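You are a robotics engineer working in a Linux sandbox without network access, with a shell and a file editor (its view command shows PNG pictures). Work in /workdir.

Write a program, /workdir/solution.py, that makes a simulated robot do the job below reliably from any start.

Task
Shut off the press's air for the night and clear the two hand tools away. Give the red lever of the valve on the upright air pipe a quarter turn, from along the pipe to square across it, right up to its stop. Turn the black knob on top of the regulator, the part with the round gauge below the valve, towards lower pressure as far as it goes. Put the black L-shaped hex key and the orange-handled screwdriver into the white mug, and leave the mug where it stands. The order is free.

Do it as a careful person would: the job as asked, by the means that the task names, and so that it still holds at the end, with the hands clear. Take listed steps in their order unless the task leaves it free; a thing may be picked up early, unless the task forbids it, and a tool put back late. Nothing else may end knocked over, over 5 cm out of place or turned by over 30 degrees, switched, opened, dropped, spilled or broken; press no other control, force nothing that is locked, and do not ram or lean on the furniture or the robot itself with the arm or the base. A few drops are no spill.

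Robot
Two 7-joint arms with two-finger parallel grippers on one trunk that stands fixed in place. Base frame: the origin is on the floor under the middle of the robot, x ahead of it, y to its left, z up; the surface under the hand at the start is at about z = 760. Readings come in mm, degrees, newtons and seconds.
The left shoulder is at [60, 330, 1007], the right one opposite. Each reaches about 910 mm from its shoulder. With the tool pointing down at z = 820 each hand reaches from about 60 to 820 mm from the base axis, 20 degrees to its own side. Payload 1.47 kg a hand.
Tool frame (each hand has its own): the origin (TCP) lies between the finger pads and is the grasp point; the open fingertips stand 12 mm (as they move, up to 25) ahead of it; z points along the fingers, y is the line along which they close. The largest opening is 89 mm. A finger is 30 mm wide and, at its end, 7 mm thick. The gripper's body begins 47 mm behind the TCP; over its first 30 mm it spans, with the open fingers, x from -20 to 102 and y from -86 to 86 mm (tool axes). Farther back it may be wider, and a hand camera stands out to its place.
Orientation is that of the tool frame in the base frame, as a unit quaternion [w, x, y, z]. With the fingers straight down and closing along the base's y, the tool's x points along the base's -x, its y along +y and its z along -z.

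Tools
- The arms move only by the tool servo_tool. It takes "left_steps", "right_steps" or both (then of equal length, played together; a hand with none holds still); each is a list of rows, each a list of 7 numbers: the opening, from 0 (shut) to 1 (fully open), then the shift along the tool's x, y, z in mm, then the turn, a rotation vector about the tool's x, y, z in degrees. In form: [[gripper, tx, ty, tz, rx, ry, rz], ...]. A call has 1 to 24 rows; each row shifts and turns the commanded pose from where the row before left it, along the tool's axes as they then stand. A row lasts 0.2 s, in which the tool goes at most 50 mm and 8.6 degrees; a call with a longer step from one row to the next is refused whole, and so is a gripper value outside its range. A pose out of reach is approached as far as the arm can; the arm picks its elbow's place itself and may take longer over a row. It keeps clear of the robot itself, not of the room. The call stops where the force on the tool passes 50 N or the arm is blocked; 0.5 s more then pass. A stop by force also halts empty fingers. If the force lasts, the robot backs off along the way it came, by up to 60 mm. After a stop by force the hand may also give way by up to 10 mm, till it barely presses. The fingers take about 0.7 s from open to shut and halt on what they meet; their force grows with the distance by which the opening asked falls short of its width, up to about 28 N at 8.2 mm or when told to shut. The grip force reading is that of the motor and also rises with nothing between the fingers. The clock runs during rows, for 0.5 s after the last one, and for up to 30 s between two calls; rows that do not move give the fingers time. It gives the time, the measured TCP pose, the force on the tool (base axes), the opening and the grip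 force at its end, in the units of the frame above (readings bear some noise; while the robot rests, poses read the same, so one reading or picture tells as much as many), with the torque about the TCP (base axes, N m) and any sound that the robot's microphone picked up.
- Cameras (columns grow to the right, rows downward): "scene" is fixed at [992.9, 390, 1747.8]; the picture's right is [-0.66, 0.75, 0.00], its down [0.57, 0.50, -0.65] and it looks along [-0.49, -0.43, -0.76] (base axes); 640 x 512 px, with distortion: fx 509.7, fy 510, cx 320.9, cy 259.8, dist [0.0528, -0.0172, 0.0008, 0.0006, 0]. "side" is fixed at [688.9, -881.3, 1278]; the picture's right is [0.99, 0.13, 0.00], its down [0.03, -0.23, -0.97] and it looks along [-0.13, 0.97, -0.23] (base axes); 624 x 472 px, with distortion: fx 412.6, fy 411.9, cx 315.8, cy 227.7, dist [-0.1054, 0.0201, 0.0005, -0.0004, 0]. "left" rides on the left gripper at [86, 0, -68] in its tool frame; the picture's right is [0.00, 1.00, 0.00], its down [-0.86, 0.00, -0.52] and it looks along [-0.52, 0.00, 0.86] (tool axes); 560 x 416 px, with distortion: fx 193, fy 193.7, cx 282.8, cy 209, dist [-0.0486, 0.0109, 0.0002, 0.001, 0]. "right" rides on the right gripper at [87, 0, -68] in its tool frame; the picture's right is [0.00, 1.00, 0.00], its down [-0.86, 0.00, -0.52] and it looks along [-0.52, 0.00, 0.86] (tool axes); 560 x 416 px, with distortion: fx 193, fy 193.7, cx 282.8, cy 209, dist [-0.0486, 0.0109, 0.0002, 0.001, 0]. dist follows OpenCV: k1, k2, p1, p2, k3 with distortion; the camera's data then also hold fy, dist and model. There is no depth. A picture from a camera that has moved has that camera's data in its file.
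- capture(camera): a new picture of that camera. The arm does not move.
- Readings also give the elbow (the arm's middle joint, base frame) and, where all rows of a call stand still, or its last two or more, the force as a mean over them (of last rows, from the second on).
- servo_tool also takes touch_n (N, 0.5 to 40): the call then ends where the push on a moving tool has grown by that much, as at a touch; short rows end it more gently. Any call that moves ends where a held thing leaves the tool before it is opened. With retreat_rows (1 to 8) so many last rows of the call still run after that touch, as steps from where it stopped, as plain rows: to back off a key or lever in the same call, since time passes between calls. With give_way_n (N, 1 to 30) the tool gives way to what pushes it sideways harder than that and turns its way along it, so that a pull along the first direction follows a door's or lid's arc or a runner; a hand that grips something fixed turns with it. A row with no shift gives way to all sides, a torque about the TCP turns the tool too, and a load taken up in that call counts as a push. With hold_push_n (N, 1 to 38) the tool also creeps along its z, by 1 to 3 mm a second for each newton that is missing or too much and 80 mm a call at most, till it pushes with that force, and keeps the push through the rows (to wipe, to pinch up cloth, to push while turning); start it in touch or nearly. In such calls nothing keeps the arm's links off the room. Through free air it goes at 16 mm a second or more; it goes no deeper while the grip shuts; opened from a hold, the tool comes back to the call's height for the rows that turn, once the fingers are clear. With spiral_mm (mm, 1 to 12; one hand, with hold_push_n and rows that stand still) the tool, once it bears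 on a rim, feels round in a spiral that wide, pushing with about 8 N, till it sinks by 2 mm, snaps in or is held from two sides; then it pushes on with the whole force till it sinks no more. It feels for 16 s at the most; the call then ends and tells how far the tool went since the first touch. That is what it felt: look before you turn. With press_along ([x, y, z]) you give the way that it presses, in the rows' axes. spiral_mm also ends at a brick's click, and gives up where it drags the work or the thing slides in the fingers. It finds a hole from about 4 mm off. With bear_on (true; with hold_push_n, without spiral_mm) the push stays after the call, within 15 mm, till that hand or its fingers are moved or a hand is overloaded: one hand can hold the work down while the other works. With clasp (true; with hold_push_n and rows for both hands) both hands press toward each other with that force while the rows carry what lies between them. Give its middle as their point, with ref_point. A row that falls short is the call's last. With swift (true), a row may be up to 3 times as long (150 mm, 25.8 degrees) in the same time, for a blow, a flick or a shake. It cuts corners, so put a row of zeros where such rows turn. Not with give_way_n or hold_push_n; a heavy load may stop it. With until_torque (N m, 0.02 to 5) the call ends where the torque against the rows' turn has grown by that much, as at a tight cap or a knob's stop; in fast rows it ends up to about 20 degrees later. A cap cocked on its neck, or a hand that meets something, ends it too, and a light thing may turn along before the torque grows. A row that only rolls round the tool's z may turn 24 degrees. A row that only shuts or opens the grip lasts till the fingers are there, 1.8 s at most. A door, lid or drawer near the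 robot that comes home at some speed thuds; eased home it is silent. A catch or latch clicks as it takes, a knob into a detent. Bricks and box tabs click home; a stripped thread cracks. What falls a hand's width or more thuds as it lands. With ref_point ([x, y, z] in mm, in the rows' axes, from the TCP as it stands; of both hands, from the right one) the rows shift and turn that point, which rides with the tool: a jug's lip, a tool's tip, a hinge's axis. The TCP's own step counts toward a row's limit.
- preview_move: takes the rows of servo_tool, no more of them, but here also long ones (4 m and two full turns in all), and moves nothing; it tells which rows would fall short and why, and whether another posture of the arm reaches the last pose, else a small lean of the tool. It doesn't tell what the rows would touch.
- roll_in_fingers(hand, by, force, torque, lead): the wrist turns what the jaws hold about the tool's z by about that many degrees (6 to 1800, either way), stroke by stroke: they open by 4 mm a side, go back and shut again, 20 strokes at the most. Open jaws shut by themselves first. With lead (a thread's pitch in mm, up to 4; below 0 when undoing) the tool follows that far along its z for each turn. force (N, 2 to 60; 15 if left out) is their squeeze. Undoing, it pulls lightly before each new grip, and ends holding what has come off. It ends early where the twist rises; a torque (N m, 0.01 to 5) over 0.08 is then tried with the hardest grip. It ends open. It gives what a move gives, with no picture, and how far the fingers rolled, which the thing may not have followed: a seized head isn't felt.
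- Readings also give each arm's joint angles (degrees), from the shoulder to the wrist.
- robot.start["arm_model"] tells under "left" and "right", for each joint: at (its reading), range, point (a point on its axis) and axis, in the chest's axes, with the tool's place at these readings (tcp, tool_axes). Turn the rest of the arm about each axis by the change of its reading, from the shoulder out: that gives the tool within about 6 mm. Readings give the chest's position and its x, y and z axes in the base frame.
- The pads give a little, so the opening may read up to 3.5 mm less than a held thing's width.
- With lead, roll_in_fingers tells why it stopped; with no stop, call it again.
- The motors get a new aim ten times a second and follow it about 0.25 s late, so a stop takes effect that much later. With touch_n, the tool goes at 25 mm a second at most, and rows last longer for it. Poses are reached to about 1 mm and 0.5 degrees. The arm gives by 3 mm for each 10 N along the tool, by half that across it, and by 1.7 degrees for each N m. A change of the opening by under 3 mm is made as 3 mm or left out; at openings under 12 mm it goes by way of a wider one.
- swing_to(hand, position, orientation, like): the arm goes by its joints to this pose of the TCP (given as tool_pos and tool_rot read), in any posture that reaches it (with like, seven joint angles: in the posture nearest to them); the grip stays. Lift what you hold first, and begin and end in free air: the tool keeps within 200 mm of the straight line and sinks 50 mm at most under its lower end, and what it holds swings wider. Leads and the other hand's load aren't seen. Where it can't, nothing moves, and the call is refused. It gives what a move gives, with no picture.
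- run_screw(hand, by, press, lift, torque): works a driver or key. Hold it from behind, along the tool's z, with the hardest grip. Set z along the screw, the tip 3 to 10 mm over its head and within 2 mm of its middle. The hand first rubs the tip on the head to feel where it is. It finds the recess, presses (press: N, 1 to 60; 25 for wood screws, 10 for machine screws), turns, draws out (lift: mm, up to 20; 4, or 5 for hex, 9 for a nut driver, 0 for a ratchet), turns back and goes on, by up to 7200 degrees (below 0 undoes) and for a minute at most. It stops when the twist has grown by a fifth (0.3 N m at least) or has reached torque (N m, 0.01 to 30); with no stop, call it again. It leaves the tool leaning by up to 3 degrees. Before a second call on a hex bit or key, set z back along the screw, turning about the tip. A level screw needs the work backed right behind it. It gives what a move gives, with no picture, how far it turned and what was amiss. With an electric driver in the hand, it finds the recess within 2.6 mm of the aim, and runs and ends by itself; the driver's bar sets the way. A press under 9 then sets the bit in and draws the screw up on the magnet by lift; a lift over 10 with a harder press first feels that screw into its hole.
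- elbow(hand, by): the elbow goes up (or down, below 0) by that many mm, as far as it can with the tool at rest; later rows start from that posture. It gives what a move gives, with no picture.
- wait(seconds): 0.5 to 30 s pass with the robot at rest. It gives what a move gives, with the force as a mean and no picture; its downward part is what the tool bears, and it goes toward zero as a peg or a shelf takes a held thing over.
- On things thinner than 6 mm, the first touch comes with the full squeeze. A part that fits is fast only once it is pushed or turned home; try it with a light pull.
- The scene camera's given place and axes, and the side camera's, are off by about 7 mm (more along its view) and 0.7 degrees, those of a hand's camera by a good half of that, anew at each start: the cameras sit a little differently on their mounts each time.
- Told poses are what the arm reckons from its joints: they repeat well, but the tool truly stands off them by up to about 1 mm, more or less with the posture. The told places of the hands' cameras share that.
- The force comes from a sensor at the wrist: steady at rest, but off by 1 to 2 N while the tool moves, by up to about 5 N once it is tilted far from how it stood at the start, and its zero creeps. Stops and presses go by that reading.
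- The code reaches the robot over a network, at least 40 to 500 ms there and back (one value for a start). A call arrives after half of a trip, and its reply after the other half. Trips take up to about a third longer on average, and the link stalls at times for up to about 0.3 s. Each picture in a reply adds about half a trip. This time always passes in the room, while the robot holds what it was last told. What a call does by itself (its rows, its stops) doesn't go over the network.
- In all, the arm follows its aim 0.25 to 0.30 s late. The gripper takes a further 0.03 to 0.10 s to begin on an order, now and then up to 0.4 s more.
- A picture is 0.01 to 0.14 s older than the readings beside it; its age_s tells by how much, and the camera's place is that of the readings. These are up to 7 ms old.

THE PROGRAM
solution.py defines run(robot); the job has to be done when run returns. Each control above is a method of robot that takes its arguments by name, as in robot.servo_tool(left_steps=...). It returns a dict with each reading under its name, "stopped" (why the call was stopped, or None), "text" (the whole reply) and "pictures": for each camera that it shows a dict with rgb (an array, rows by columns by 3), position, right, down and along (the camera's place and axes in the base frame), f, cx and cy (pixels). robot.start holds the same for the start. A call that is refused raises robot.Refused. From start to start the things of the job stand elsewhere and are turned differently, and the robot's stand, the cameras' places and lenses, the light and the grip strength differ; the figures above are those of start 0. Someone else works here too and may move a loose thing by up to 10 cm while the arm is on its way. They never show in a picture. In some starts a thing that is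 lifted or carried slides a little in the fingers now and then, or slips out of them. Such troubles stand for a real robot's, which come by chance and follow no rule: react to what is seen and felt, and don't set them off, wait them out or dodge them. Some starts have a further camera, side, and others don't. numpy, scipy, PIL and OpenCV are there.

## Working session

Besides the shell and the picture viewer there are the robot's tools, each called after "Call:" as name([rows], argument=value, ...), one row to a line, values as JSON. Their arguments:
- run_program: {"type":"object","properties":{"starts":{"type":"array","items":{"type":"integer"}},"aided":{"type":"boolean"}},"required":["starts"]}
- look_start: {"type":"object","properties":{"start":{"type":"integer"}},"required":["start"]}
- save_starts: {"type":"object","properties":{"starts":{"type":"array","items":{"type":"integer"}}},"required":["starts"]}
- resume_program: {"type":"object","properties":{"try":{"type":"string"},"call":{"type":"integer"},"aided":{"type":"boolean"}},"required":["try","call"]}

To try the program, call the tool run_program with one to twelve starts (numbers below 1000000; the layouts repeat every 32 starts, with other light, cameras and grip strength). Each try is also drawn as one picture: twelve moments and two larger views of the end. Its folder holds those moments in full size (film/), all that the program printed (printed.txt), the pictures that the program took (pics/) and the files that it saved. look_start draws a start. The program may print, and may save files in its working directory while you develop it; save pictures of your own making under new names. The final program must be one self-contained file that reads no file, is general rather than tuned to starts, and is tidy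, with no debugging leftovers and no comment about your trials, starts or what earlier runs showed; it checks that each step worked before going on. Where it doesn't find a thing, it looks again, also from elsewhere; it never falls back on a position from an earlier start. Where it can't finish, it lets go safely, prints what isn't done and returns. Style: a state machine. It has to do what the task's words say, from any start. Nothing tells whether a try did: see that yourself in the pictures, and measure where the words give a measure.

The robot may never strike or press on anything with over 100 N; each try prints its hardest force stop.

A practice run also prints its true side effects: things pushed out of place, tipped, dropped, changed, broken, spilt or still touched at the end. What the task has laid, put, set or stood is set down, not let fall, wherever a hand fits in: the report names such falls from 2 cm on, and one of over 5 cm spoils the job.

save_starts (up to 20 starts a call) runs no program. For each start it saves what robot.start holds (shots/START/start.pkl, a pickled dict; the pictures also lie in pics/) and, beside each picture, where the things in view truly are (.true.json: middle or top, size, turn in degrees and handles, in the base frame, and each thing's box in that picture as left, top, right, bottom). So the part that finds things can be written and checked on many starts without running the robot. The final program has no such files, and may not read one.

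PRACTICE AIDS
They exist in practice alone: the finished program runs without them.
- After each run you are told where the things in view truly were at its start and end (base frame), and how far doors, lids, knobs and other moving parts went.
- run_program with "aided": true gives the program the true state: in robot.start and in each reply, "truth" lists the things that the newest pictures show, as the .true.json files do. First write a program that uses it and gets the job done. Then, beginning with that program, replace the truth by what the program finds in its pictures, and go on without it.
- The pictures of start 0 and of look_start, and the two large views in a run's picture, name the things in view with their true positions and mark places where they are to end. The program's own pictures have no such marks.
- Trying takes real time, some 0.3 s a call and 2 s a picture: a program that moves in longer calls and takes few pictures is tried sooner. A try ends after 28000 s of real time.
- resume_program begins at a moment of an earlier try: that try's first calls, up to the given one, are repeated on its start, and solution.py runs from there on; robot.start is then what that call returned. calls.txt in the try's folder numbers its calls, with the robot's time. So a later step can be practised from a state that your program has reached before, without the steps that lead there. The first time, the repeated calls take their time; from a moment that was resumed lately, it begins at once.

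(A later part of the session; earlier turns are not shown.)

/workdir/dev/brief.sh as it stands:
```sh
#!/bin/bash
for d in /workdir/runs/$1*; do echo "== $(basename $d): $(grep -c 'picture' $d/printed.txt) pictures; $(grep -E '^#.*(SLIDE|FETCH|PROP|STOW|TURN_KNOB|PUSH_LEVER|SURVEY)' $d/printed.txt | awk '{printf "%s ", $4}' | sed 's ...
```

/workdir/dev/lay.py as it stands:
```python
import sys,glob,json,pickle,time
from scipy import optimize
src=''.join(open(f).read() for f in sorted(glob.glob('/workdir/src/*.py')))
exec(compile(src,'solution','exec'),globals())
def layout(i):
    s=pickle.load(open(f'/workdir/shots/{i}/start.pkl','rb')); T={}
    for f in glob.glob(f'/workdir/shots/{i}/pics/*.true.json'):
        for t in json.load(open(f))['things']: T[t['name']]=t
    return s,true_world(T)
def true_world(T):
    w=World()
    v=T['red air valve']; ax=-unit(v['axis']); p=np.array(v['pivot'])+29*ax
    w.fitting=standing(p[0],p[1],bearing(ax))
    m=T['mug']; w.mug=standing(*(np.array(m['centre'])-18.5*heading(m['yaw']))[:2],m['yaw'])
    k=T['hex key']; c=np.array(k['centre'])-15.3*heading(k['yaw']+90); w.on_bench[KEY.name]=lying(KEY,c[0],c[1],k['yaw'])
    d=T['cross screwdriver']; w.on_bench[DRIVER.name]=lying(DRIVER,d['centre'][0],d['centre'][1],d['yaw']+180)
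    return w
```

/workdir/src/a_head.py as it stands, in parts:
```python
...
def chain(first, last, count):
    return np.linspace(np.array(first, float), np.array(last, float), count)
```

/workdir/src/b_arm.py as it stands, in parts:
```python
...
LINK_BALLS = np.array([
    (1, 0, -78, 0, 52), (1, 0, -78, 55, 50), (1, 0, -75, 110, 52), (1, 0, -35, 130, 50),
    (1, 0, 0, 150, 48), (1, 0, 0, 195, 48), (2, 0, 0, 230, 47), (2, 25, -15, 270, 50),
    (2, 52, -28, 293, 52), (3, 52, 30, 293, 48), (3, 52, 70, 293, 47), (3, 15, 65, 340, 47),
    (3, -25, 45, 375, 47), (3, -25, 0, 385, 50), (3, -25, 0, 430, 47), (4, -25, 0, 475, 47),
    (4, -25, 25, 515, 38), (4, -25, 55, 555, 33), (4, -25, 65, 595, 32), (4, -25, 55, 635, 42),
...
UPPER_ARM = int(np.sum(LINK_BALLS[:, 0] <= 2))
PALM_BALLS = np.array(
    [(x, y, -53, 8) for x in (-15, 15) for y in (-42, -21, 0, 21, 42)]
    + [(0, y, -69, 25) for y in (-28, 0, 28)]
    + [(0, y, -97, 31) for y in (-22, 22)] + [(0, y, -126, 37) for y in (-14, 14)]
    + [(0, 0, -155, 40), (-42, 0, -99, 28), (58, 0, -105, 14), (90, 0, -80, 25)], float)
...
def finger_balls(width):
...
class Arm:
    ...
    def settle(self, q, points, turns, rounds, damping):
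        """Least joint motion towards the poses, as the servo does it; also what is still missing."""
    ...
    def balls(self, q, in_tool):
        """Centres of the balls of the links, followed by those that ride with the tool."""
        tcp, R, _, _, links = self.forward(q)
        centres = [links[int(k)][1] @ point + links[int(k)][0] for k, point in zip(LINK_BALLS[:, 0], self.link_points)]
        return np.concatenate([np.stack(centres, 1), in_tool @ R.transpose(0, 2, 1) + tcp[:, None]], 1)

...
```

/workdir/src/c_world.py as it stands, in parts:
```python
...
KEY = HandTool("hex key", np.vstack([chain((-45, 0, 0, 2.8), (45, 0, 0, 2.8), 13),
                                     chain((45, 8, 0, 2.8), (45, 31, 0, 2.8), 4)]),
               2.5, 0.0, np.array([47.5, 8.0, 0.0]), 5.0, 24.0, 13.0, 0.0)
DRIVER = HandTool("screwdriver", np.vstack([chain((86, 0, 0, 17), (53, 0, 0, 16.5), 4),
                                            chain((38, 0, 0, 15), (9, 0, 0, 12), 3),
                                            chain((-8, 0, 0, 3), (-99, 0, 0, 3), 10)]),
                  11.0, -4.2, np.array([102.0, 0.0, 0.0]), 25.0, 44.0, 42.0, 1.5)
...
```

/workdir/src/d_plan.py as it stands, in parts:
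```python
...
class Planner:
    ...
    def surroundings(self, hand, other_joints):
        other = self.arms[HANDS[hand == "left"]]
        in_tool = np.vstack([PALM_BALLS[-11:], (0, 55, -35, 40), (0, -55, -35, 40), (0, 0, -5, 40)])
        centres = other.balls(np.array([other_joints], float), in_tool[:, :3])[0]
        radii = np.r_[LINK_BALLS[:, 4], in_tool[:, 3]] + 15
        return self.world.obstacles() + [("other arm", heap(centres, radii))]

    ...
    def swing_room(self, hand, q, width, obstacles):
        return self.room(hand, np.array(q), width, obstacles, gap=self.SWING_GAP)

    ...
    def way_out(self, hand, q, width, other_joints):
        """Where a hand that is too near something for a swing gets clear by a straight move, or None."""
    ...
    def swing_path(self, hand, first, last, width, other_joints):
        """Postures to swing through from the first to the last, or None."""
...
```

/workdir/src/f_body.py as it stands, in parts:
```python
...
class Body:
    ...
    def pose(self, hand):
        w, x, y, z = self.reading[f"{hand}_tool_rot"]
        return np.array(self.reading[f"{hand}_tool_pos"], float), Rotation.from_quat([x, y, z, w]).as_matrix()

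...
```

```bash
cd /workdir && dev/brief.sh 044; grep -h "way out" runs/044*/printed.txt | paste -sd' ' | tr -s ' ' | fold -w 200
```

```text
== 044_start1043: 18 pictures; ? K V p ST ST ? ST 
Setback in 'stow': the screwdriver slipped out of the fingers.
== 044_start1044: 18 pictures; ? K V f p ST ST 
   BADHOP left [25.5, -57.6, -46.8, 105.9, -6.8, 92.0, -43.5] [9.8, -44.6, -46.4, 106.0, 7.4, 92.0, -57.4]
== 044_start1045: 19 pictures; ? K V f p ST ST ? ? 
   BADHOP left [85.1, 53.5, -95.7, 87.1, -81.4, -8.9, -40.6] [83.9, 38.0, -79.6, 86.9, -98.6, 5.6, -39.8]
   BADHOP left [85.1, 53.5, -95.7, 87.1, -81.4, -8.9, -40.6] [83.1, 34.9, -75.8, 87.5, -98.3, 8.5, -43.4]
   BADHOP left [85.1, 53.5, -95.7, 87.1, -81.4, -8.9, -40.6] [81.9, 32.2, -72.0, 87.8, -100.7, 11.1, -43.9]
   BADHOP left [85.1, 53.5, -95.7, 87.1, -81.4, -8.9, -40.6] [84.6, 40.2, -82.3, 86.7, -96.1, 3.1, -40.2]
Setback in 'approach': the left arm found no way to swing.
   NOSWING right [[50.5, 23.4, 40.7, 123.5, -58.9, 113.1, -22.7], [29.6, -46.6, 20.1, 148.6, -9.5, 54.5, 50.8], 41.9, [-33.5, -24.9, -0.9, 79.8, -0.3, 122.1, 0.4]]
   NOSWING right [[50.5, 23.4, 40.7, 123.5, -58.9, 113.1, -22.7], [29.6, -46.6, 20.1, 148.6, -9.5, 54.5, 50.8], 41.9, [-33.5, -24.9, -0.9, 79.8, -0.3, 122.1, 0.4]]
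   NOSWING right [[50.5, 23.4, 40.7, 123.5, -58.9, 113.1, -22.7], [29.6, -46.6, 20.1, 148.6, -9.5, 54.5, 50.8], 41.9, [-33.5, -24.9, -0.9, 79.8, -0.3, 122.1, 0.4]]
   NOSWING right [[50.5, 23.4, 40.7, 123.5, -58.9, 113.1, -22.7], [29.6, -46.6, 20.1, 148.6, -9.5, 54.5, 50.8], 41.9, [-33.5, -24.9, -0.9, 79.8, -0.3, 122.1, 0.4]]
Setback in 'stow': the right arm found no way to swing.
   NOSWING right [[50.5, 23.4, 40.7, 123.5, -58.9, 113.1, -22.7], [-35.0, -25.0, 0.0, 80.0, 0.0, 122.0, 0.0], 41.9, [-33.5, -24.8, -0.9, 79.8, -0.3, 122.2, 0.4]]
   NOSWING right [[50.5, 23.4, 40.7, 123.5, -58.9, 113.1, -22.7], [-35.0, -25.0, 0.0, 80.0, 0.0, 122.0, 0.0], 41.9, [-33.5, -24.8, -0.9, 79.8, -0.3, 122.2, 0.4]]
   NOSWING right [[50.5, 23.4, 40.7, 123.5, -58.9, 113.1, -22.7], [-35.0, -25.0, 0.0, 80.0, 0.0, 122.0, 0.0], 41.9, [-33.5, -24.8, -0.9, 79.8, -0.3, 122.2, 0.4]]
   NOSWING right [[50.5, 23.4, 40.7, 123.5, -58.9, 113.1, -22.7], [-35.0, -25.0, 0.0, 80.0, 0.0, 122.0, 0.0], 41.9, [-33.5, -24.8, -0.9, 79.8, -0.3, 122.2, 0.4]]
Setback in 'survey': the right arm found no way to swing.
   NOSWING right [[50.5, 23.4, 40.7, 123.5, -58.9, 113.1, -22.7], [60.5, -42.9, -3.4, 146.9, -32.5, 62.2, 69.9], 41.9, [-33.5, -24.8, -0.9, 79.8, -0.3, 122.2, 0.4]]
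   NOSWING right [[50.5, 23.4, 40.7, 123.5, -58.9, 113.1, -22.7], [60.5, -42.9, -3.4, 146.9, -32.5, 62.2, 69.9], 41.9, [-33.5, -24.8, -0.9, 79.8, -0.3, 122.2, 0.4]]
== 044_start1046: 24 pictures; ? K V f p f f p ST ST 
== 044_start1047: 19 pictures; ? K V p ST f ST ? ? ? ? ? ? ? ? ? ? ? ? ? ? ? ? ? ? ? ? ? ? ? ? ? ? ? ? ? 
   NOSWING right [[81.9, 16.1, 1.4, 125.1, -65.9, 80.6, -38.2], [-35.0, -25.0, 0.0, 80.0, 0.0, 122.0, 0.0], 42.4, [-33.5, -25.0, -0.7, 80.1, -0.4, 121.9, 0.5]]
   NOSWING right [[81.9, 16.1, 1.4, 125.1, -65.9, 80.6, -38.2], [-35.0, -25.0, 0.0, 80.0, 0.0, 122.0, 0.0], 42.4, [-33.5, -25.0, -0.7, 80.1, -0.4, 121.9, 0.5]]
   NOSWING right [[81.9, 16.1, 1.4, 125.1, -65.9, 80.6, -38.2], [-35.0, -25.0, 0.0, 80.0, 0.0, 122.0, 0.0], 42.4, [-33.5, -25.0, -0.7, 80.1, -0.4, 121.9, 0.5]]
   NOSWING right [[81.9, 16.1, 1.4, 125.1, -65.9, 80.6, -38.2], [-35.0, -25.0, 0.0, 80.0, 0.0, 122.0, 0.0], 42.4, [-33.5, -25.0, -0.7, 80.1, -0.4, 121.9, 0.5]]
Setback in 'stow': the right arm found no way to swing.
   NOSWING right [[81.9, 16.1, 1.4, 125.1, -65.9, 80.6, -38.2], [-35.0, -25.0, 0.0, 80.0, 0.0, 122.0, 0.0], 42.4, [-33.5, -25.0, -0.7, 80.1, -0.4, 121.9, 0.5]]
   NOSWING right [[81.9, 16.1, 1.4, 125.1, -65.9, 80.6, -38.2], [-35.0, -25.0, 0.0, 80.0, 0.0, 122.0, 0.0], 42.4, [-33.5, -25.0, -0.7, 80.1, -0.4, 121.9, 0.5]]
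   NOSWING right [[81.9, 16.1, 1.4, 125.1, -65.9, 80.6, -38.2], [-35.0, -25.0, 0.0, 80.0, 0.0, 122.0, 0.0], 42.4, [-33.5, -25.0, -0.7, 80.1, -0.4, 121.9, 0.5]]
   NOSWING right [[81.9, 16.1, 1.4, 125.1, -65.9, 80.6, -38.2], [-35.0, -25.0, 0.0, 80.0, 0.0, 122.0, 0.0], 42.4, [-33.5, -25.0, -0.7, 80.1, -0.4, 121.9, 0.5]]
Setback in 'survey': the right arm found no way to swing.
   NOSWING right [[81.9, 16.1, 1.4, 125.1, -65.9, 80.6, -38.2], [-35.0, -25.0, 0.0, 80.0, 0.0, 122.0, 0.0], 42.4, [-33.5, -25.0, -0.7, 80.1, -0.4, 121.9, 0.5]]
   NOSWING right [[81.9, 16.1, 1.4, 125.1, -65.9, 80.6, -38.2], [-35.0, -25.0, 0.0, 80.0, 0.0, 122.0, 0.0], 42.4, [-33.5, -25.0, -0.7, 80.1, -0.4, 121.9, 0.5]]
   NOSWING right [[81.9, 16.1, 1.4, 125.1, -65.9, 80.6, -38.2], [-35.0, -25.0, 0.0, 80.0, 0.0, 122.0, 0.0], 42.4, [-33.5, -25.0, -0.7, 80.1, -0.4, 121.9, 0.5]]
   NOSWING right [[81.9, 16.1, 1.4, 125.1, -65.9, 80.6, -38.2], [-35.0, -25.0, 0.0, 80.0, 0.0, 122.0, 0.0], 42.4, [-33.5, -25.0, -0.7, 80.1, -0.4, 121.9, 0.5]]
Setback in 'survey': the right arm found no way to swing.
   NOSWING right [[81.9, 16.1, 1.4, 125.1, -65.9, 80.6, -38.2], [-35.0, -25.0, 0.0, 80.0, 0.0, 122.0, 0.0], 42.4, [-33.5, -25.0, -0.7, 80.1, -0.4, 121.9, 0.5]]
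   NOSWING right [[81.9, 16.1, 1.4, 125.1, -65.9, 80.6, -38.2], [-35.0, -25.0, 0.0, 80.0, 0.0, 122.0, 0.0], 42.4, [-33.5, -25.0, -0.7, 80.1, -0.4, 121.9, 0.5]]
   NOSWING right [[81.9, 16.1, 1.4, 125.1, -65.9, 80.6, -38.2], [-35.0, -25.0, 0.0, 80.0, 0.0, 122.0, 0.0], 42.4, [-33.5, -25.0, -0.7, 80.1, -0.4, 121.9, 0.5]]
   NOSWING right [[81.9, 16.1, 1.4, 125.1, -65.9, 80.6, -38.2], [-35.0, -25.0, 0.0, 80.0, 0.0, 122.0, 0.0], 42.4, [-33.5, -25.0, -0.7, 80.1, -0.4, 121.9, 0.5]]
Setback in 'survey': the right arm found no way to swing.
   NOSWING right [[81.9, 16.1, 1.4, 125.1, -65.9, 80.6, -38.2], [-35.0, -25.0, 0.0, 80.0, 0.0, 122.0, 0.0], 42.4, [-33.5, -25.0, -0.7, 80.1, -0.4, 121.9, 0.5]]
   NOSWING right [[81.9, 16.1, 1.4, 125.1, -65.9, 80.6, -38.2], [-35.0, -25.0, 0.0, 80.0, 0.0, 122.0, 0.0], 42.4, [-33.5, -25.0, -0.7, 80.1, -0.4, 121.9, 0.5]]
   NOSWING right [[81.9, 16.1, 1.4, 125.1, -65.9, 80.6, -38.2], [-35.0, -25.0, 0.0, 80.0, 0.0, 122.0, 0.0], 42.4, [-33.5, -25.0, -0.7, 80.1, -0.4, 121.9, 0.5]]
   NOSWING right [[81.9, 16.1, 1.4, 125.1, -65.9, 80.6, -38.2], [-35.0, -25.0, 0.0, 80.0, 0.0, 122.0, 0.0], 42.4, [-33.5, -25.0, -0.7, 80.1, -0.4, 121.9, 0.5]]
Setback in 'survey': the right arm found no way to swing.
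   NOSWING right [[81.9, 16.1, 1.4, 125.1, -65.9, 80.6, -38.2], [-35.0, -25.0, 0.0, 80.0, 0.0, 122.0, 0.0], 42.4, [-33.5, -25.0, -0.7, 80.1, -0.4, 121.9, 0.5]]
   NOSWING right [[81.9, 16.1, 1.4, 125.1, -65.9, 80.6, -38.2], [-35.0, -25.0, 0.0, 80.0, 0.0, 122.0, 0.0], 42.4, [-33.5, -25.0, -0.7, 80.1, -0.4, 121.9, 0.5]]
   NOSWING right [[81.9, 16.1, 1.4, 125.1, -65.9, 80.6, -38.2], [-35.0, -25.0, 0.0, 80.0, 0.0, 122.0, 0.0], 42.4, [-33.5, -25.0, -0.7, 80.1, -0.4, 121.9, 0.5]]
   NOSWING right [[81.9, 16.1, 1.4, 125.1, -65.9, 80.6, -38.2], [-35.0, -25.0, 0.0, 80.0, 0.0, 122.0, 0.0], 42.4, [-33.5, -25.0, -0.7, 80.1, -0.4, 121.9, 0.5]]
Setback in 'survey': the right arm found no way to swing.
   NOSWING right [[81.9, 16.1, 1.4, 125.1, -65.9, 80.6, -38.2], [-35.0, -25.0, 0.0, 80.0, 0.0, 122.0, 0.0], 42.4, [-33.5, -25.0, -0.7, 80.1, -0.4, 121.9, 0.5]]
   NOSWING right [[81.9, 16.1, 1.4, 125.1, -65.9, 80.6, -38.2], [-35.0, -25.0, 0.0, 80.0, 0.0, 122.0, 0.0], 42.4, [-33.5, -25.0, -0.7, 80.1, -0.4, 121.9, 0.5]]
   NOSWING right [[81.9, 16.1, 1.4, 125.1, -65.9, 80.6, -38.2], [-35.0, -25.0, 0.0, 80.0, 0.0, 122.0, 0.0], 42.4, [-33.5, -25.0, -0.7, 80.1, -0.4, 121.9, 0.5]]
   NOSWING right [[81.9, 16.1, 1.4, 125.1, -65.9, 80.6, -38.2], [-35.0, -25.0, 0.0, 80.0, 0.0, 122.0, 0.0], 42.4, [-33.5, -25.0, -0.7, 80.1, -0.4, 121.9, 0.5]]
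Setback in 'survey': the right arm found no way to swing.
   NOSWING right [[81.9, 16.1, 1.4, 125.1, -65.9, 80.6, -38.2], [-35.0, -25.0, 0.0, 80.0, 0.0, 122.0, 0.0], 42.4, [-33.5, -25.0, -0.7, 80.1, -0.4, 121.9, 0.5]]
   NOSWING right [[81.9, 16.1, 1.4, 125.1, -65.9, 80.6, -38.2], [-35.0, -25.0, 0.0, 80.0, 0.0, 122.0, 0.0], 42.4, [-33.5, -25.0, -0.7, 80.1, -0.4, 121.9, 0.5]]
   NOSWING right [[81.9, 16.1, 1.4, 125.1, -65.9, 80.6, -38.2], [-35.0, -25.0, 0.0, 80.0, 0.0, 122.0, 0.0], 42.4, [-33.5, -25.0, -0.7, 80.1, -0.4, 121.9, 0.5]]
   NOSWING right [[81.9, 16.1, 1.4, 125.1, -65.9, 80.6, -38.2], [-35.0, -25.0, 0.0, 80.0, 0.0, 122.0, 0.0], 42.4, [-33.5, -25.0, -0.7, 80.1, -0.4, 121.9, 0.5]]
Setback in 'survey': the right arm found no way to swing.
   NOSWING right [[81.9, 16.1, 1.4, 125.1, -65.9, 80.6, -38.2], [-35.0, -25.0, 0.0, 80.0, 0.0, 122.0, 0.0], 42.4, [-33.5, -25.0, -0.7, 80.1, -0.4, 121.9, 0.5]]
   NOSWING right [[81.9, 16.1, 1.4, 125.1, -65.9, 80.6, -38.2], [-35.0, -25.0, 0.0, 80.0, 0.0, 122.0, 0.0], 42.4, [-33.5, -25.0, -0.7, 80.1, -0.4, 121.9, 0.5]]
   NOSWING right [[81.9, 16.1, 1.4, 125.1, -65.9, 80.6, -38.2], [-35.0, -25.0, 0.0, 80.0, 0.0, 122.0, 0.0], 42.4, [-33.5, -25.0, -0.7, 80.1, -0.4, 121.9, 0.5]]
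   NOSWING right [[81.9, 16.1, 1.4, 125.1, -65.9, 80.6, -38.2], [-35.0, -25.0, 0.0, 80.0, 0.0, 122.0, 0.0], 42.4, [-33.5, -25.0, -0.7, 80.1, -0.4, 121.9, 0.5]]
Setback in 'survey': the right arm found no way to swing.
   NOSWING right [[81.9, 16.1, 1.4, 125.1, -65.9, 80.6, -38.2], [-35.0, -25.0, 0.0, 80.0, 0.0, 122.0, 0.0], 42.4, [-33.5, -25.0, -0.7, 80.1, -0.4, 121.9, 0.5]]
   NOSWING right [[81.9, 16.1, 1.4, 125.1, -65.9, 80.6, -38.2], [-35.0, -25.0, 0.0, 80.0, 0.0, 122.0, 0.0], 42.4, [-33.5, -25.0, -0.7, 80.1, -0.4, 121.9, 0.5]]
   NOSWING right [[81.9, 16.1, 1.4, 125.1, -65.9, 80.6, -38.2], [-35.0, -25.0, 0.0, 80.0, 0.0, 122.0, 0.0], 42.4, [-33.5, -25.0, -0.7, 80.1, -0.4, 121.9, 0.5]]
   NOSWING right [[81.9, 16.1, 1.4, 125.1, -65.9, 80.6, -38.2], [-35.0, -25.0, 0.0, 80.0, 0.0, 122.0, 0.0], 42.4, [-33.5, -25.0, -0.7, 80.1, -0.4, 121.9, 0.5]]
Setback in 'survey': the right arm found no way to swing.
   NOSWING right [[81.9, 16.1, 1.4, 125.1, -65.9, 80.6, -38.2], [-35.0, -25.0, 0.0, 80.0, 0.0, 122.0, 0.0], 42.4, [-33.5, -25.0, -0.7, 80.1, -0.4, 121.9, 0.5]]
   NOSWING right [[81.9, 16.1, 1.4, 125.1, -65.9, 80.6, -38.2], [-35.0, -25.0, 0.0, 80.0, 0.0, 122.0, 0.0], 42.4, [-33.5, -25.0, -0.7, 80.1, -0.4, 121.9, 0.5]]
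   NOSWING right [[81.9, 16.1, 1.4, 125.1, -65.9, 80.6, -38.2], [-35.0, -25.0, 0.0, 80.0, 0.0, 122.0, 0.0], 42.4, [-33.5, -25.0, -0.7, 80.1, -0.4, 121.9, 0.5]]
   NOSWING right [[81.9, 16.1, 1.4, 125.1, -65.9, 80.6, -38.2], [-35.0, -25.0, 0.0, 80.0, 0.0, 122.0, 0.0], 42.4, [-33.5, -25.0, -0.7, 80.1, -0.4, 121.9, 0.5]]
Setback in 'survey': the right arm found no way to swing.
   NOSWING right [[81.9, 16.1, 1.4, 125.1, -65.9, 80.6, -38.2], [-35.0, -25.0, 0.0, 80.0, 0.0, 122.0, 0.0], 42.4, [-33.5, -25.0, -0.7, 80.1, -0.4, 121.9, 0.5]]
   NOSWING right [[81.9, 16.1, 1.4, 125.1, -65.9, 80.6, -38.2], [-35.0, -25.0, 0.0, 80.0, 0.0, 122.0, 0.0], 42.4, [-33.5, -25.0, -0.7, 80.1, -0.4, 121.9, 0.5]]
   NOSWING right [[81.9, 16.1, 1.4, 125.1, -65.9, 80.6, -38.2], [-35.0, -25.0, 0.0, 80.0, 0.0, 122.0, 0.0], 42.4, [-33.5, -25.0, -0.7, 80.1, -0.4, 121.9, 0.5]]
   NOSWING right [[81.9, 16.1, 1.4, 125.1, -65.9, 80.6, -38.2], [-35.0, -25.0, 0.0, 80.0, 0.0, 122.0, 0.0], 42.4, [-33.5, -25.0, -0.7, 80.1, -0.4, 121.9, 0.5]]
Setback in 'survey': the right arm found no way to swing.
   NOSWING right [[81.9, 16.1, 1.4, 125.1, -65.9, 80.6, -38.2], [-35.0, -25.0, 0.0, 80.0, 0.0, 122.0, 0.0], 42.4, [-33.5, -25.0, -0.7, 80.1, -0.4, 121.9, 0.5]]
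   NOSWING right [[81.9, 16.1, 1.4, 125.1, -65.9, 80.6, -38.2], [-35.0, -25.0, 0.0, 80.0, 0.0, 122.0, 0.0], 42.4, [-33.5, -25.0, -0.7, 80.1, -0.4, 121.9, 0.5]]
   NOSWING right [[81.9, 16.1, 1.4, 125.1, -65.9, 80.6, -38.2], [-35.0, -25.0, 0.0, 80.0, 0.0, 122.0, 0.0], 42.4, [-33.5, -25.0, -0.7, 80.1, -0.4, 121.9, 0.5]]
   NOSWING right [[81.9, 16.1, 1.4, 125.1, -65.9, 80.6, -38.2], [-35.0, -25.0, 0.0, 80.0, 0.0, 122.0, 0.0], 42.4, [-33.5, -25.0, -0.7, 80.1, -0.4, 121.9, 0.5]]
Setback in 'survey': the right arm found no way to swing.
   NOSWING right [[81.9, 16.1, 1.4, 125.1, -65.9, 80.6, -38.2], [-35.0, -25.0, 0.0, 80.0, 0.0, 122.0, 0.0], 42.4, [-33.5, -25.0, -0.7, 80.1, -0.4, 121.9, 0.5]]
   NOSWING right [[81.9, 16.1, 1.4, 125.1, -65.9, 80.6, -38.2], [-35.0, -25.0, 0.0, 80.0, 0.0, 122.0, 0.0], 42.4, [-33.5, -25.0, -0.7, 80.1, -0.4, 121.9, 0.5]]
   NOSWING right [[81.9, 16.1, 1.4, 125.1, -65.9, 80.6, -38.2], [-35.0, -25.0, 0.0, 80.0, 0.0, 122.0, 0.0], 42.4, [-33.5, -25.0, -0.7, 80.1, -0.4, 121.9, 0.5]]
   NOSWING right [[81.9, 16.1, 1.4, 125.1, -65.9, 80.6, -38.2], [-35.0, -25.0, 0.0, 80.0, 0.0, 122.0, 0.0], 42.4, [-33.5, -25.0, -0.7, 80.1, -0.4, 121.9, 0.5]]
Setback in 'survey': the right arm found no way to swing.
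   NOSWING right [[81.9, 16.1, 1.4, 125.1, -65.9, 80.6, -38.2], [-35.0, -25.0, 0.0, 80.0, 0.0, 122.0, 0.0], 42.4, [-33.5, -25.0, -0.7, 80.1, -0.4, 121.9, 0.5]]
   NOSWING right [[81.9, 16.1, 1.4, 125.1, -65.9, 80.6, -38.2], [-35.0, -25.0, 0.0, 80.0, 0.0, 122.0, 0.0], 42.4, [-33.5, -25.0, -0.7, 80.1, -0.4, 121.9, 0.5]]
   NOSWING right [[81.9, 16.1, 1.4, 125.1, -65.9, 80.6, -38.2], [-35.0, -25.0, 0.0, 80.0, 0.0, 122.0, 0.0], 42.4, [-33.5, -25.0, -0.7, 80.1, -0.4, 121.9, 0.5]]
   NOSWING right [[81.9, 16.1, 1.4, 125.1, -65.9, 80.6, -38.2], [-35.0, -25.0, 0.0, 80.0, 0.0, 122.0, 0.0], 42.4, [-33.5, -25.0, -0.7, 80.1, -0.4, 121.9, 0.5]]
Setback in 'survey': the right arm found no way to swing.
   NOSWING right [[81.9, 16.1, 1.4, 125.1, -65.9, 80.6, -38.2], [-35.0, -25.0, 0.0, 80.0, 0.0, 122.0, 0.0], 42.4, [-33.5, -25.0, -0.7, 80.1, -0.4, 121.9, 0.5]]
   NOSWING right [[81.9, 16.1, 1.4, 125.1, -65.9, 80.6, -38.2], [-35.0, -25.0, 0.0, 80.0, 0.0, 122.0, 0.0], 42.4, [-33.5, -25.0, -0.7, 80.1, -0.4, 121.9, 0.5]]
   NOSWING right [[81.9, 16.1, 1.4, 125.1, -65.9, 80.6, -38.2], [-35.0, -25.0, 0.0, 80.0, 0.0, 122.0, 0.0], 42.4, [-33.5, -25.0, -0.7, 80.1, -0.4, 121.9, 0.5]]
   NOSWING right [[81.9, 16.1, 1.4, 125.1, -65.9, 80.6, -38.2], [-35.0, -25.0, 0.0, 80.0, 0.0, 122.0, 0.0], 42.4, [-33.5, -25.0, -0.7, 80.1, -0.4, 121.9, 0.5]]
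Setback in 'survey': the right arm found no way to swing.
   NOSWING right [[81.9, 16.1, 1.4, 125.1, -65.9, 80.6, -38.2], [-35.0, -25.0, 0.0, 80.0, 0.0, 122.0, 0.0], 42.4, [-33.5, -25.0, -0.7, 80.1, -0.4, 121.9, 0.5]]
   NOSWING right [[81.9, 16.1, 1.4, 125.1, -65.9, 80.6, -38.2], [-35.0, -25.0, 0.0, 80.0, 0.0, 122.0, 0.0], 42.4, [-33.5, -25.0, -0.7, 80.1, -0.4, 121.9, 0.5]]
   NOSWING right [[81.9, 16.1, 1.4, 125.1, -65.9, 80.6, -38.2], [-35.0, -25.0, 0.0, 80.0, 0.0, 122.0, 0.0], 42.4, [-33.5, -25.0, -0.7, 80.1, -0.4, 121.9, 0.5]]
   NOSWING right [[81.9, 16.1, 1.4, 125.1, -65.9, 80.6, -38.2], [-35.0, -25.0, 0.0, 80.0, 0.0, 122.0, 0.0], 42.4, [-33.5, -25.0, -0.7, 80.1, -0.4, 121.9, 0.5]]
Setback in 'survey': the right arm found no way to swing.
   NOSWING right [[81.9, 16.1, 1.4, 125.1, -65.9, 80.6, -38.2], [-35.0, -25.0, 0.0, 80.0, 0.0, 122.0, 0.0], 42.4, [-33.5, -25.0, -0.7, 80.1, -0.4, 121.9, 0.5]]
   NOSWING right [[81.9, 16.1, 1.4, 125.1, -65.9, 80.6, -38.2], [-35.0, -25.0, 0.0, 80.0, 0.0, 122.0, 0.0], 42.4, [-33.5, -25.0, -0.7, 80.1, -0.4, 121.9, 0.5]]
   NOSWING right [[81.9, 16.1, 1.4, 125.1, -65.9, 80.6, -38.2], [-35.0, -25.0, 0.0, 80.0, 0.0, 122.0, 0.0], 42.4, [-33.5, -25.0, -0.7, 80.1, -0.4, 121.9, 0.5]]
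   NOSWING right [[81.9, 16.1, 1.4, 125.1, -65.9, 80.6, -38.2], [-35.0, -25.0, 0.0, 80.0, 0.0, 122.0, 0.0], 42.4, [-33.5, -25.0, -0.7, 80.1, -0.4, 121.9, 0.5]]
Setback in 'survey': the right arm found no way to swing.
   NOSWING right [[81.9, 16.1, 1.4, 125.1, -65.9, 80.6, -38.2], [-35.0, -25.0, 0.0, 80.0, 0.0, 122.0, 0.0], 42.4, [-33.5, -25.0, -0.7, 80.1, -0.4, 121.9, 0.5]]
   NOSWING right [[81.9, 16.1, 1.4, 125.1, -65.9, 80.6, -38.2], [-35.0, -25.0, 0.0, 80.0, 0.0, 122.0, 0.0], 42.4, [-33.5, -25.0, -0.7, 80.1, -0.4, 121.9, 0.5]]
   NOSWING right [[81.9, 16.1, 1.4, 125.1, -65.9, 80.6, -38.2], [-35.0, -25.0, 0.0, 80.0, 0.0, 122.0, 0.0], 42.4, [-33.5, -25.0, -0.7, 80.1, -0.4, 121.9, 0.5]]
   NOSWING right [[81.9, 16.1, 1.4, 125.1, -65.9, 80.6, -38.2], [-35.0, -25.0, 0.0, 80.0, 0.0, 122.0, 0.0], 42.4, [-33.5, -25.0, -0.7, 80.1, -0.4, 121.9, 0.5]]
Setback in 'survey': the right arm found no way to swing.
   NOSWING right [[81.9, 16.1, 1.4, 125.1, -65.9, 80.6, -38.2], [-35.0, -25.0, 0.0, 80.0, 0.0, 122.0, 0.0], 42.4, [-33.5, -25.0, -0.7, 80.1, -0.4, 121.9, 0.5]]
   NOSWING right [[81.9, 16.1, 1.4, 125.1, -65.9, 80.6, -38.2], [-35.0, -25.0, 0.0, 80.0, 0.0, 122.0, 0.0], 42.4, [-33.5, -25.0, -0.7, 80.1, -0.4, 121.9, 0.5]]
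   NOSWING right [[81.9, 16.1, 1.4, 125.1, -65.9, 80.6, -38.2], [-35.0, -25.0, 0.0, 80.0, 0.0, 122.0, 0.0], 42.4, [-33.5, -25.0, -0.7, 80.1, -0.4, 121.9, 0.5]]
   NOSWING right [[81.9, 16.1, 1.4, 125.1, -65.9, 80.6, -38.2], [-35.0, -25.0, 0.0, 80.0, 0.0, 122.0, 0.0], 42.4, [-33.5, -25.0, -0.7, 80.1, -0.4, 121.9, 0.5]]
Setback in 'survey': the right arm found no way to swing.
   NOSWING right [[81.9, 16.1, 1.4, 125.1, -65.9, 80.6, -38.2], [-35.0, -25.0, 0.0, 80.0, 0.0, 122.0, 0.0], 42.4, [-33.5, -25.0, -0.7, 80.1, -0.4, 121.9, 0.5]]
   NOSWING right [[81.9, 16.1, 1.4, 125.1, -65.9, 80.6, -38.2], [-35.0, -25.0, 0.0, 80.0, 0.0, 122.0, 0.0], 42.4, [-33.5, -25.0, -0.7, 80.1, -0.4, 121.9, 0.5]]
   NOSWING right [[81.9, 16.1, 1.4, 125.1, -65.9, 80.6, -38.2], [-35.0, -25.0, 0.0, 80.0, 0.0, 122.0, 0.0], 42.4, [-33.5, -25.0, -0.7, 80.1, -0.4, 121.9, 0.5]]
   NOSWING right [[81.9, 16.1, 1.4, 125.1, -65.9, 80.6, -38.2], [-35.0, -25.0, 0.0, 80.0, 0.0, 122.0, 0.0], 42.4, [-33.5, -25.0, -0.7, 80.1, -0.4, 121.9, 0.5]]
Setback in 'survey': the right arm found no way to swing.
   NOSWING right [[81.9, 16.1, 1.4, 125.1, -65.9, 80.6, -38.2], [-35.0, -25.0, 0.0, 80.0, 0.0, 122.0, 0.0], 42.4, [-33.5, -25.0, -0.7, 80.1, -0.4, 121.9, 0.5]]
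   NOSWING right [[81.9, 16.1, 1.4, 125.1, -65.9, 80.6, -38.2], [-35.0, -25.0, 0.0, 80.0, 0.0, 122.0, 0.0], 42.4, [-33.5, -25.0, -0.7, 80.1, -0.4, 121.9, 0.5]]
   NOSWING right [[81.9, 16.1, 1.4, 125.1, -65.9, 80.6, -38.2], [-35.0, -25.0, 0.0, 80.0, 0.0, 122.0, 0.0], 42.4, [-33.5, -25.0, -0.7, 80.1, -0.4, 121.9, 0.5]]
   NOSWING right [[81.9, 16.1, 1.4, 125.1, -65.9, 80.6, -38.2], [-35.0, -25.0, 0.0, 80.0, 0.0, 122.0, 0.0], 42.4, [-33.5, -25.0, -0.7, 80.1, -0.4, 121.9, 0.5]]
Setback in 'survey': the right arm found no way to swing.
   NOSWING right [[81.9, 16.1, 1.4, 125.1, -65.9, 80.6, -38.2], [-35.0, -25.0, 0.0, 80.0, 0.0, 122.0, 0.0], 42.4, [-33.5, -25.0, -0.7, 80.1, -0.4, 121.9, 0.5]]
   NOSWING right [[81.9, 16.1, 1.4, 125.1, -65.9, 80.6, -38.2], [-35.0, -25.0, 0.0, 80.0, 0.0, 122.0, 0.0], 42.4, [-33.5, -25.0, -0.7, 80.1, -0.4, 121.9, 0.5]]
   NOSWING right [[81.9, 16.1, 1.4, 125.1, -65.9, 80.6, -38.2], [-35.0, -25.0, 0.0, 80.0, 0.0, 122.0, 0.0], 42.4, [-33.5, -25.0, -0.7, 80.1, -0.4, 121.9, 0.5]]
   NOSWING right [[81.9, 16.1, 1.4, 125.1, -65.9, 80.6, -38.2], [-35.0, -25.0, 0.0, 80.0, 0.0, 122.0, 0.0], 42.4, [-33.5, -25.0, -0.7, 80.1, -0.4, 121.9, 0.5]]
Setback in 'survey': the right arm found no way to swing.
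   NOSWING right [[81.9, 16.1, 1.4, 125.1, -65.9, 80.6, -38.2], [-35.0, -25.0, 0.0, 80.0, 0.0, 122.0, 0.0], 42.4, [-33.5, -25.0, -0.7, 80.1, -0.4, 121.9, 0.5]]
   NOSWING right [[81.9, 16.1, 1.4, 125.1, -65.9, 80.6, -38.2], [-35.0, -25.0, 0.0, 80.0, 0.0, 122.0, 0.0], 42.4, [-33.5, -25.0, -0.7, 80.1, -0.4, 121.9, 0.5]]
   NOSWING right [[81.9, 16.1, 1.4, 125.1, -65.9, 80.6, -38.2], [-35.0, -25.0, 0.0, 80.0, 0.0, 122.0, 0.0], 42.4, [-33.5, -25.0, -0.7, 80.1, -0.4, 121.9, 0.5]]
   NOSWING right [[81.9, 16.1, 1.4, 125.1, -65.9, 80.6, -38.2], [-35.0, -25.0, 0.0, 80.0, 0.0, 122.0, 0.0], 42.4, [-33.5, -25.0, -0.7, 80.1, -0.4, 121.9, 0.5]]
Setback in 'survey': the right arm found no way to swing.
   NOSWING right [[81.9, 16.1, 1.4, 125.1, -65.9, 80.6, -38.2], [-35.0, -25.0, 0.0, 80.0, 0.0, 122.0, 0.0], 42.4, [-33.5, -25.0, -0.7, 80.1, -0.4, 121.9, 0.5]]
   NOSWING right [[81.9, 16.1, 1.4, 125.1, -65.9, 80.6, -38.2], [-35.0, -25.0, 0.0, 80.0, 0.0, 122.0, 0.0], 42.4, [-33.5, -25.0, -0.7, 80.1, -0.4, 121.9, 0.5]]
   NOSWING right [[81.9, 16.1, 1.4, 125.1, -65.9, 80.6, -38.2], [-35.0, -25.0, 0.0, 80.0, 0.0, 122.0, 0.0], 42.4, [-33.5, -25.0, -0.7, 80.1, -0.4, 121.9, 0.5]]
   NOSWING right [[81.9, 16.1, 1.4, 125.1, -65.9, 80.6, -38.2], [-35.0, -25.0, 0.0, 80.0, 0.0, 122.0, 0.0], 42.4, [-33.5, -25.0, -0.7, 80.1, -0.4, 121.9, 0.5]]
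Setback in 'survey': the right arm found no way to swing.
   NOSWING right [[81.9, 16.1, 1.4, 125.1, -65.9, 80.6, -38.2], [-35.0, -25.0, 0.0, 80.0, 0.0, 122.0, 0.0], 42.4, [-33.5, -25.0, -0.7, 80.1, -0.4, 121.9, 0.5]]
   NOSWING right [[81.9, 16.1, 1.4, 125.1, -65.9, 80.6, -38.2], [-35.0, -25.0, 0.0, 80.0, 0.0, 122.0, 0.0], 42.4, [-33.5, -25.0, -0.7, 80.1, -0.4, 121.9, 0.5]]
   NOSWING right [[81.9, 16.1, 1.4, 125.1, -65.9, 80.6, -38.2], [-35.0, -25.0, 0.0, 80.0, 0.0, 122.0, 0.0], 42.4, [-33.5, -25.0, -0.7, 80.1, -0.4, 121.9, 0.5]]
   NOSWING right [[81.9, 16.1, 1.4, 125.1, -65.9, 80.6, -38.2], [-35.0, -25.0, 0.0, 80.0, 0.0, 122.0, 0.0], 42.4, [-33.5, -25.0, -0.7, 80.1, -0.4, 121.9, 0.5]]
Setback in 'survey': the right arm found no way to swing.
   NOSWING right [[81.9, 16.1, 1.4, 125.1, -65.9, 80.6, -38.2], [-35.0, -25.0, 0.0, 80.0, 0.0, 122.0, 0.0], 42.4, [-33.5, -25.0, -0.7, 80.1, -0.4, 121.9, 0.5]]
   NOSWING right [[81.9, 16.1, 1.4, 125.1, -65.9, 80.6, -38.2], [-35.0, -25.0, 0.0, 80.0, 0.0, 122.0, 0.0], 42.4, [-33.5, -25.0, -0.7, 80.1, -0.4, 121.9, 0.5]]
   NOSWING right [[81.9, 16.1, 1.4, 125.1, -65.9, 80.6, -38.2], [-35.0, -25.0, 0.0, 80.0, 0.0, 122.0, 0.0], 42.4, [-33.5, -25.0, -0.7, 80.1, -0.4, 121.9, 0.5]]
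   NOSWING right [[81.9, 16.1, 1.4, 125.1, -65.9, 80.6, -38.2], [-35.0, -25.0, 0.0, 80.0, 0.0, 122.0, 0.0], 42.4, [-33.5, -25.0, -0.7, 80.1, -0.4, 121.9, 0.5]]
Setback in 'survey': the right arm found no way to swing.
   NOSWING right [[81.9, 16.1, 1.4, 125.1, -65.9, 80.6, -38.2], [-35.0, -25.0, 0.0, 80.0, 0.0, 122.0, 0.0], 42.4, [-33.5, -25.0, -0.7, 80.1, -0.4, 121.9, 0.5]]
   NOSWING right [[81.9, 16.1, 1.4, 125.1, -65.9, 80.6, -38.2], [-35.0, -25.0, 0.0, 80.0, 0.0, 122.0, 0.0], 42.4, [-33.5, -25.0, -0.7, 80.1, -0.4, 121.9, 0.5]]
   NOSWING right [[81.9, 16.1, 1.4, 125.1, -65.9, 80.6, -38.2], [-35.0, -25.0, 0.0, 80.0, 0.0, 122.0, 0.0], 42.4, [-33.5, -25.0, -0.7, 80.1, -0.4, 121.9, 0.5]]
   NOSWING right [[81.9, 16.1, 1.4, 125.1, -65.9, 80.6, -38.2], [-35.0, -25.0, 0.0, 80.0, 0.0, 122.0, 0.0], 42.4, [-33.5, -25.0, -0.7, 80.1, -0.4, 121.9, 0.5]]
Setback in 'survey': the right arm found no way to swing.
   NOSWING right [[81.9, 16.1, 1.4, 125.1, -65.9, 80.6, -38.2], [-35.0, -25.0, 0.0, 80.0, 0.0, 122.0, 0.0], 42.4, [-33.5, -25.0, -0.7, 80.1, -0.4, 121.9, 0.5]]
   NOSWING right [[81.9, 16.1, 1.4, 125.1, -65.9, 80.6, -38.2], [-35.0, -25.0, 0.0, 80.0, 0.0, 122.0, 0.0], 42.4, [-33.5, -25.0, -0.7, 80.1, -0.4, 121.9, 0.5]]
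   NOSWING right [[81.9, 16.1, 1.4, 125.1, -65.9, 80.6, -38.2], [-35.0, -25.0, 0.0, 80.0, 0.0, 122.0, 0.0], 42.4, [-33.5, -25.0, -0.7, 80.1, -0.4, 121.9, 0.5]]
   NOSWING right [[81.9, 16.1, 1.4, 125.1, -65.9, 80.6, -38.2], [-35.0, -25.0, 0.0, 80.0, 0.0, 122.0, 0.0], 42.4, [-33.5, -25.0, -0.7, 80.1, -0.4, 121.9, 0.5]]
Setback in 'survey': the right arm found no way to swing.
   NOSWING right [[81.9, 16.1, 1.4, 125.1, -65.9, 80.6, -38.2], [-35.0, -25.0, 0.0, 80.0, 0.0, 122.0, 0.0], 42.4, [-33.5, -25.0, -0.7, 80.1, -0.4, 121.9, 0.5]]
== 044_start1048: 18 pictures; ? K V p ? p ST ST 
Setback in 'prop': the hex key slipped out of the fingers.
== 044_start1050: 19 pictures; ? K V f p ST ST 
== 044_start1051: 16 pictures; ? K V p ST ST 
== 044_start1052: 29 pictures; ? K V f p ST ? f f ? p ST ST 
Setback in 'stow': the hex key slipped out of the fingers.
Setback in 'approach': the hex key is not where it was.
== 044_start1053: 16 pictures; ? K V p ST ST 
== 044_start1054: 20 pictures; ? K V f p ST ST 
== 044_start1055: 24 pictures; ? K V p f f f p ST ST 
 way out [54. 20. 55.] way out [11. 65. 46.] way out [-13. 11. 36.] way out [ 0. 0. 160.] way out [61. 23. 46.] way out [41. 35. 59.] way out [-7. -6. 39.] way out [ 26. -44. 62.] way out [ 62. -22. 4
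6.] way out [25. 44. 62.] way out [-9. 50. 62.]
```

```bash
cd /workdir/dev && export OMP_NUM_THREADS=1 && sed -i 's/| cut -c1-420; done/| cut -c1-330 | awk '"'"'!s[$0]++'"'"' | head -8; done/' brief.sh && cat > t5.py <<'EOF'
from lay import *
np.set_printoptions(suppress=True,linewidth=200)
for st,q in ((1045,[50.5, 23.4, 40.7, 123.5, -58.9, 113.1, -22.7]),(1047,[81.9, 16.1, 1.4, 125.1, -65.9, 80.6, -38.2])):
    s,w=layout(st%32); w.lever=90; w.on_bench.pop(KEY.name); w.in_mug[DRIVER.name]=(np.zeros(3),88*Z)
    P=Planner(s,w); arm=P.arms['right']; q=np.array([q])
    in_tool=np.vstack([PALM_BALLS,finger_balls(42)]); c=arm.balls(q,in_tool[:,:3]); rad=np.r_[LINK_BALLS[:,4],in_tool[:,3]]
    obs=P.surroundings('right',P.arms['left'].parked)
    for n,d in obs:
        g=(d(c)-rad)[0][UPPER_ARM:]; i=g.argmin()+UPPER_ARM
        if g.min()<70: print(n,g.min().round(1),i-len(LINK_BALLS),c[0,i].round())
    p,R=arm.pose(q[0]); print(p.round(),R[:,2].round(2),R[:,0].round(2),w.mug[0])
    print(P.swing_room('right',chain(q[0],arm.parked,20),42,obs).round())
    print(P.way_out('right',q[0],42,P.arms['left'].parked))
    for up in (0,30,60,90,120,160):
        qq,m=arm.settle(q,(p+up*Z)[None],R[None],10,1e-4)
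        print(up,qq.round(),P.swing_room('right',qq,42,obs).round(),P.swing_path('right',qq[0],arm.parked,42,P.arms['left'].parked) is not None)
EOF
python t5.py; grep -n "way out" ../runs/044_start104[57]/printed.txt
```

```text
robot 22.2 -6 [  69.   75. 1042.]
mug -3.4 21 [306. -36. 939.]
other arm 28.4 -7 [ 115.  120. 1068.]
[274. -41. 931.] [ 0.75 -0.63 -0.19] [-0.15  0.12 -0.98] [ 358.8281778  -102.89157078    0.        ]
[-25. -59. -48. -34. -63. -44. -18.  10.  43.  83. 114. 111. 108. 105. 101.  98.  94.  90.  84.  74.]
None
0 [[ 50.  23.  41. 124. -59. 113. -23.]] [-25.] False
30 [[ 50.  19.  42. 123. -58. 114. -27.]] [-25.] True
60 [[ 48.  15.  43. 123. -58. 115. -31.]] [-18.] True
90 [[ 47.  11.  44. 122. -57. 116. -36.]] [-13.] True
120 [[ 46.   7.  45. 121. -57. 117. -40.]] [-17.] True
160 [[ 44.   3.  47. 119. -58. 118. -46.]] [-22.] True
bench 67.9 20 [214.  85. 853.]
robot 27.6 -11 [  97.  -26. 1181.]
mug 44.1 23 [338.  66. 887.]
mug 41.1 37 [321.  20. 887.]
mug -21.8 21 [346.  63. 908.]
other arm 25.2 -3 [  89.  131. 1006.]
[316.  48. 905.] [ 0.87 -0.32 -0.39] [-0.36  0.13 -0.92] [397.4836207   20.39882425   0.        ]
[-44. -83. -57. -78. -48. -18.  14.  62. 111. 112. 112. 113. 113. 112. 111. 108. 103.  97.  87.  74.]
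None
0 [[ 82.  16.   1. 125. -66.  81. -38.]] [-44.] False
30 [[ 82.  12.   2. 125. -65.  82. -42.]] [-44.] False
60 [[ 82.   9.   2. 124. -64.  84. -45.]] [-38.] True
90 [[ 82.   6.   2. 123. -64.  86. -49.]] [-19.] True
120 [[ 82.   3.   2. 122. -63.  88. -53.]] [-15.] True
160 [[ 82.   1.   2. 119. -63.  91. -57.]] [-2.] True
../runs/044_start1045/printed.txt:188:   way out [-13.  11.  36.]
```

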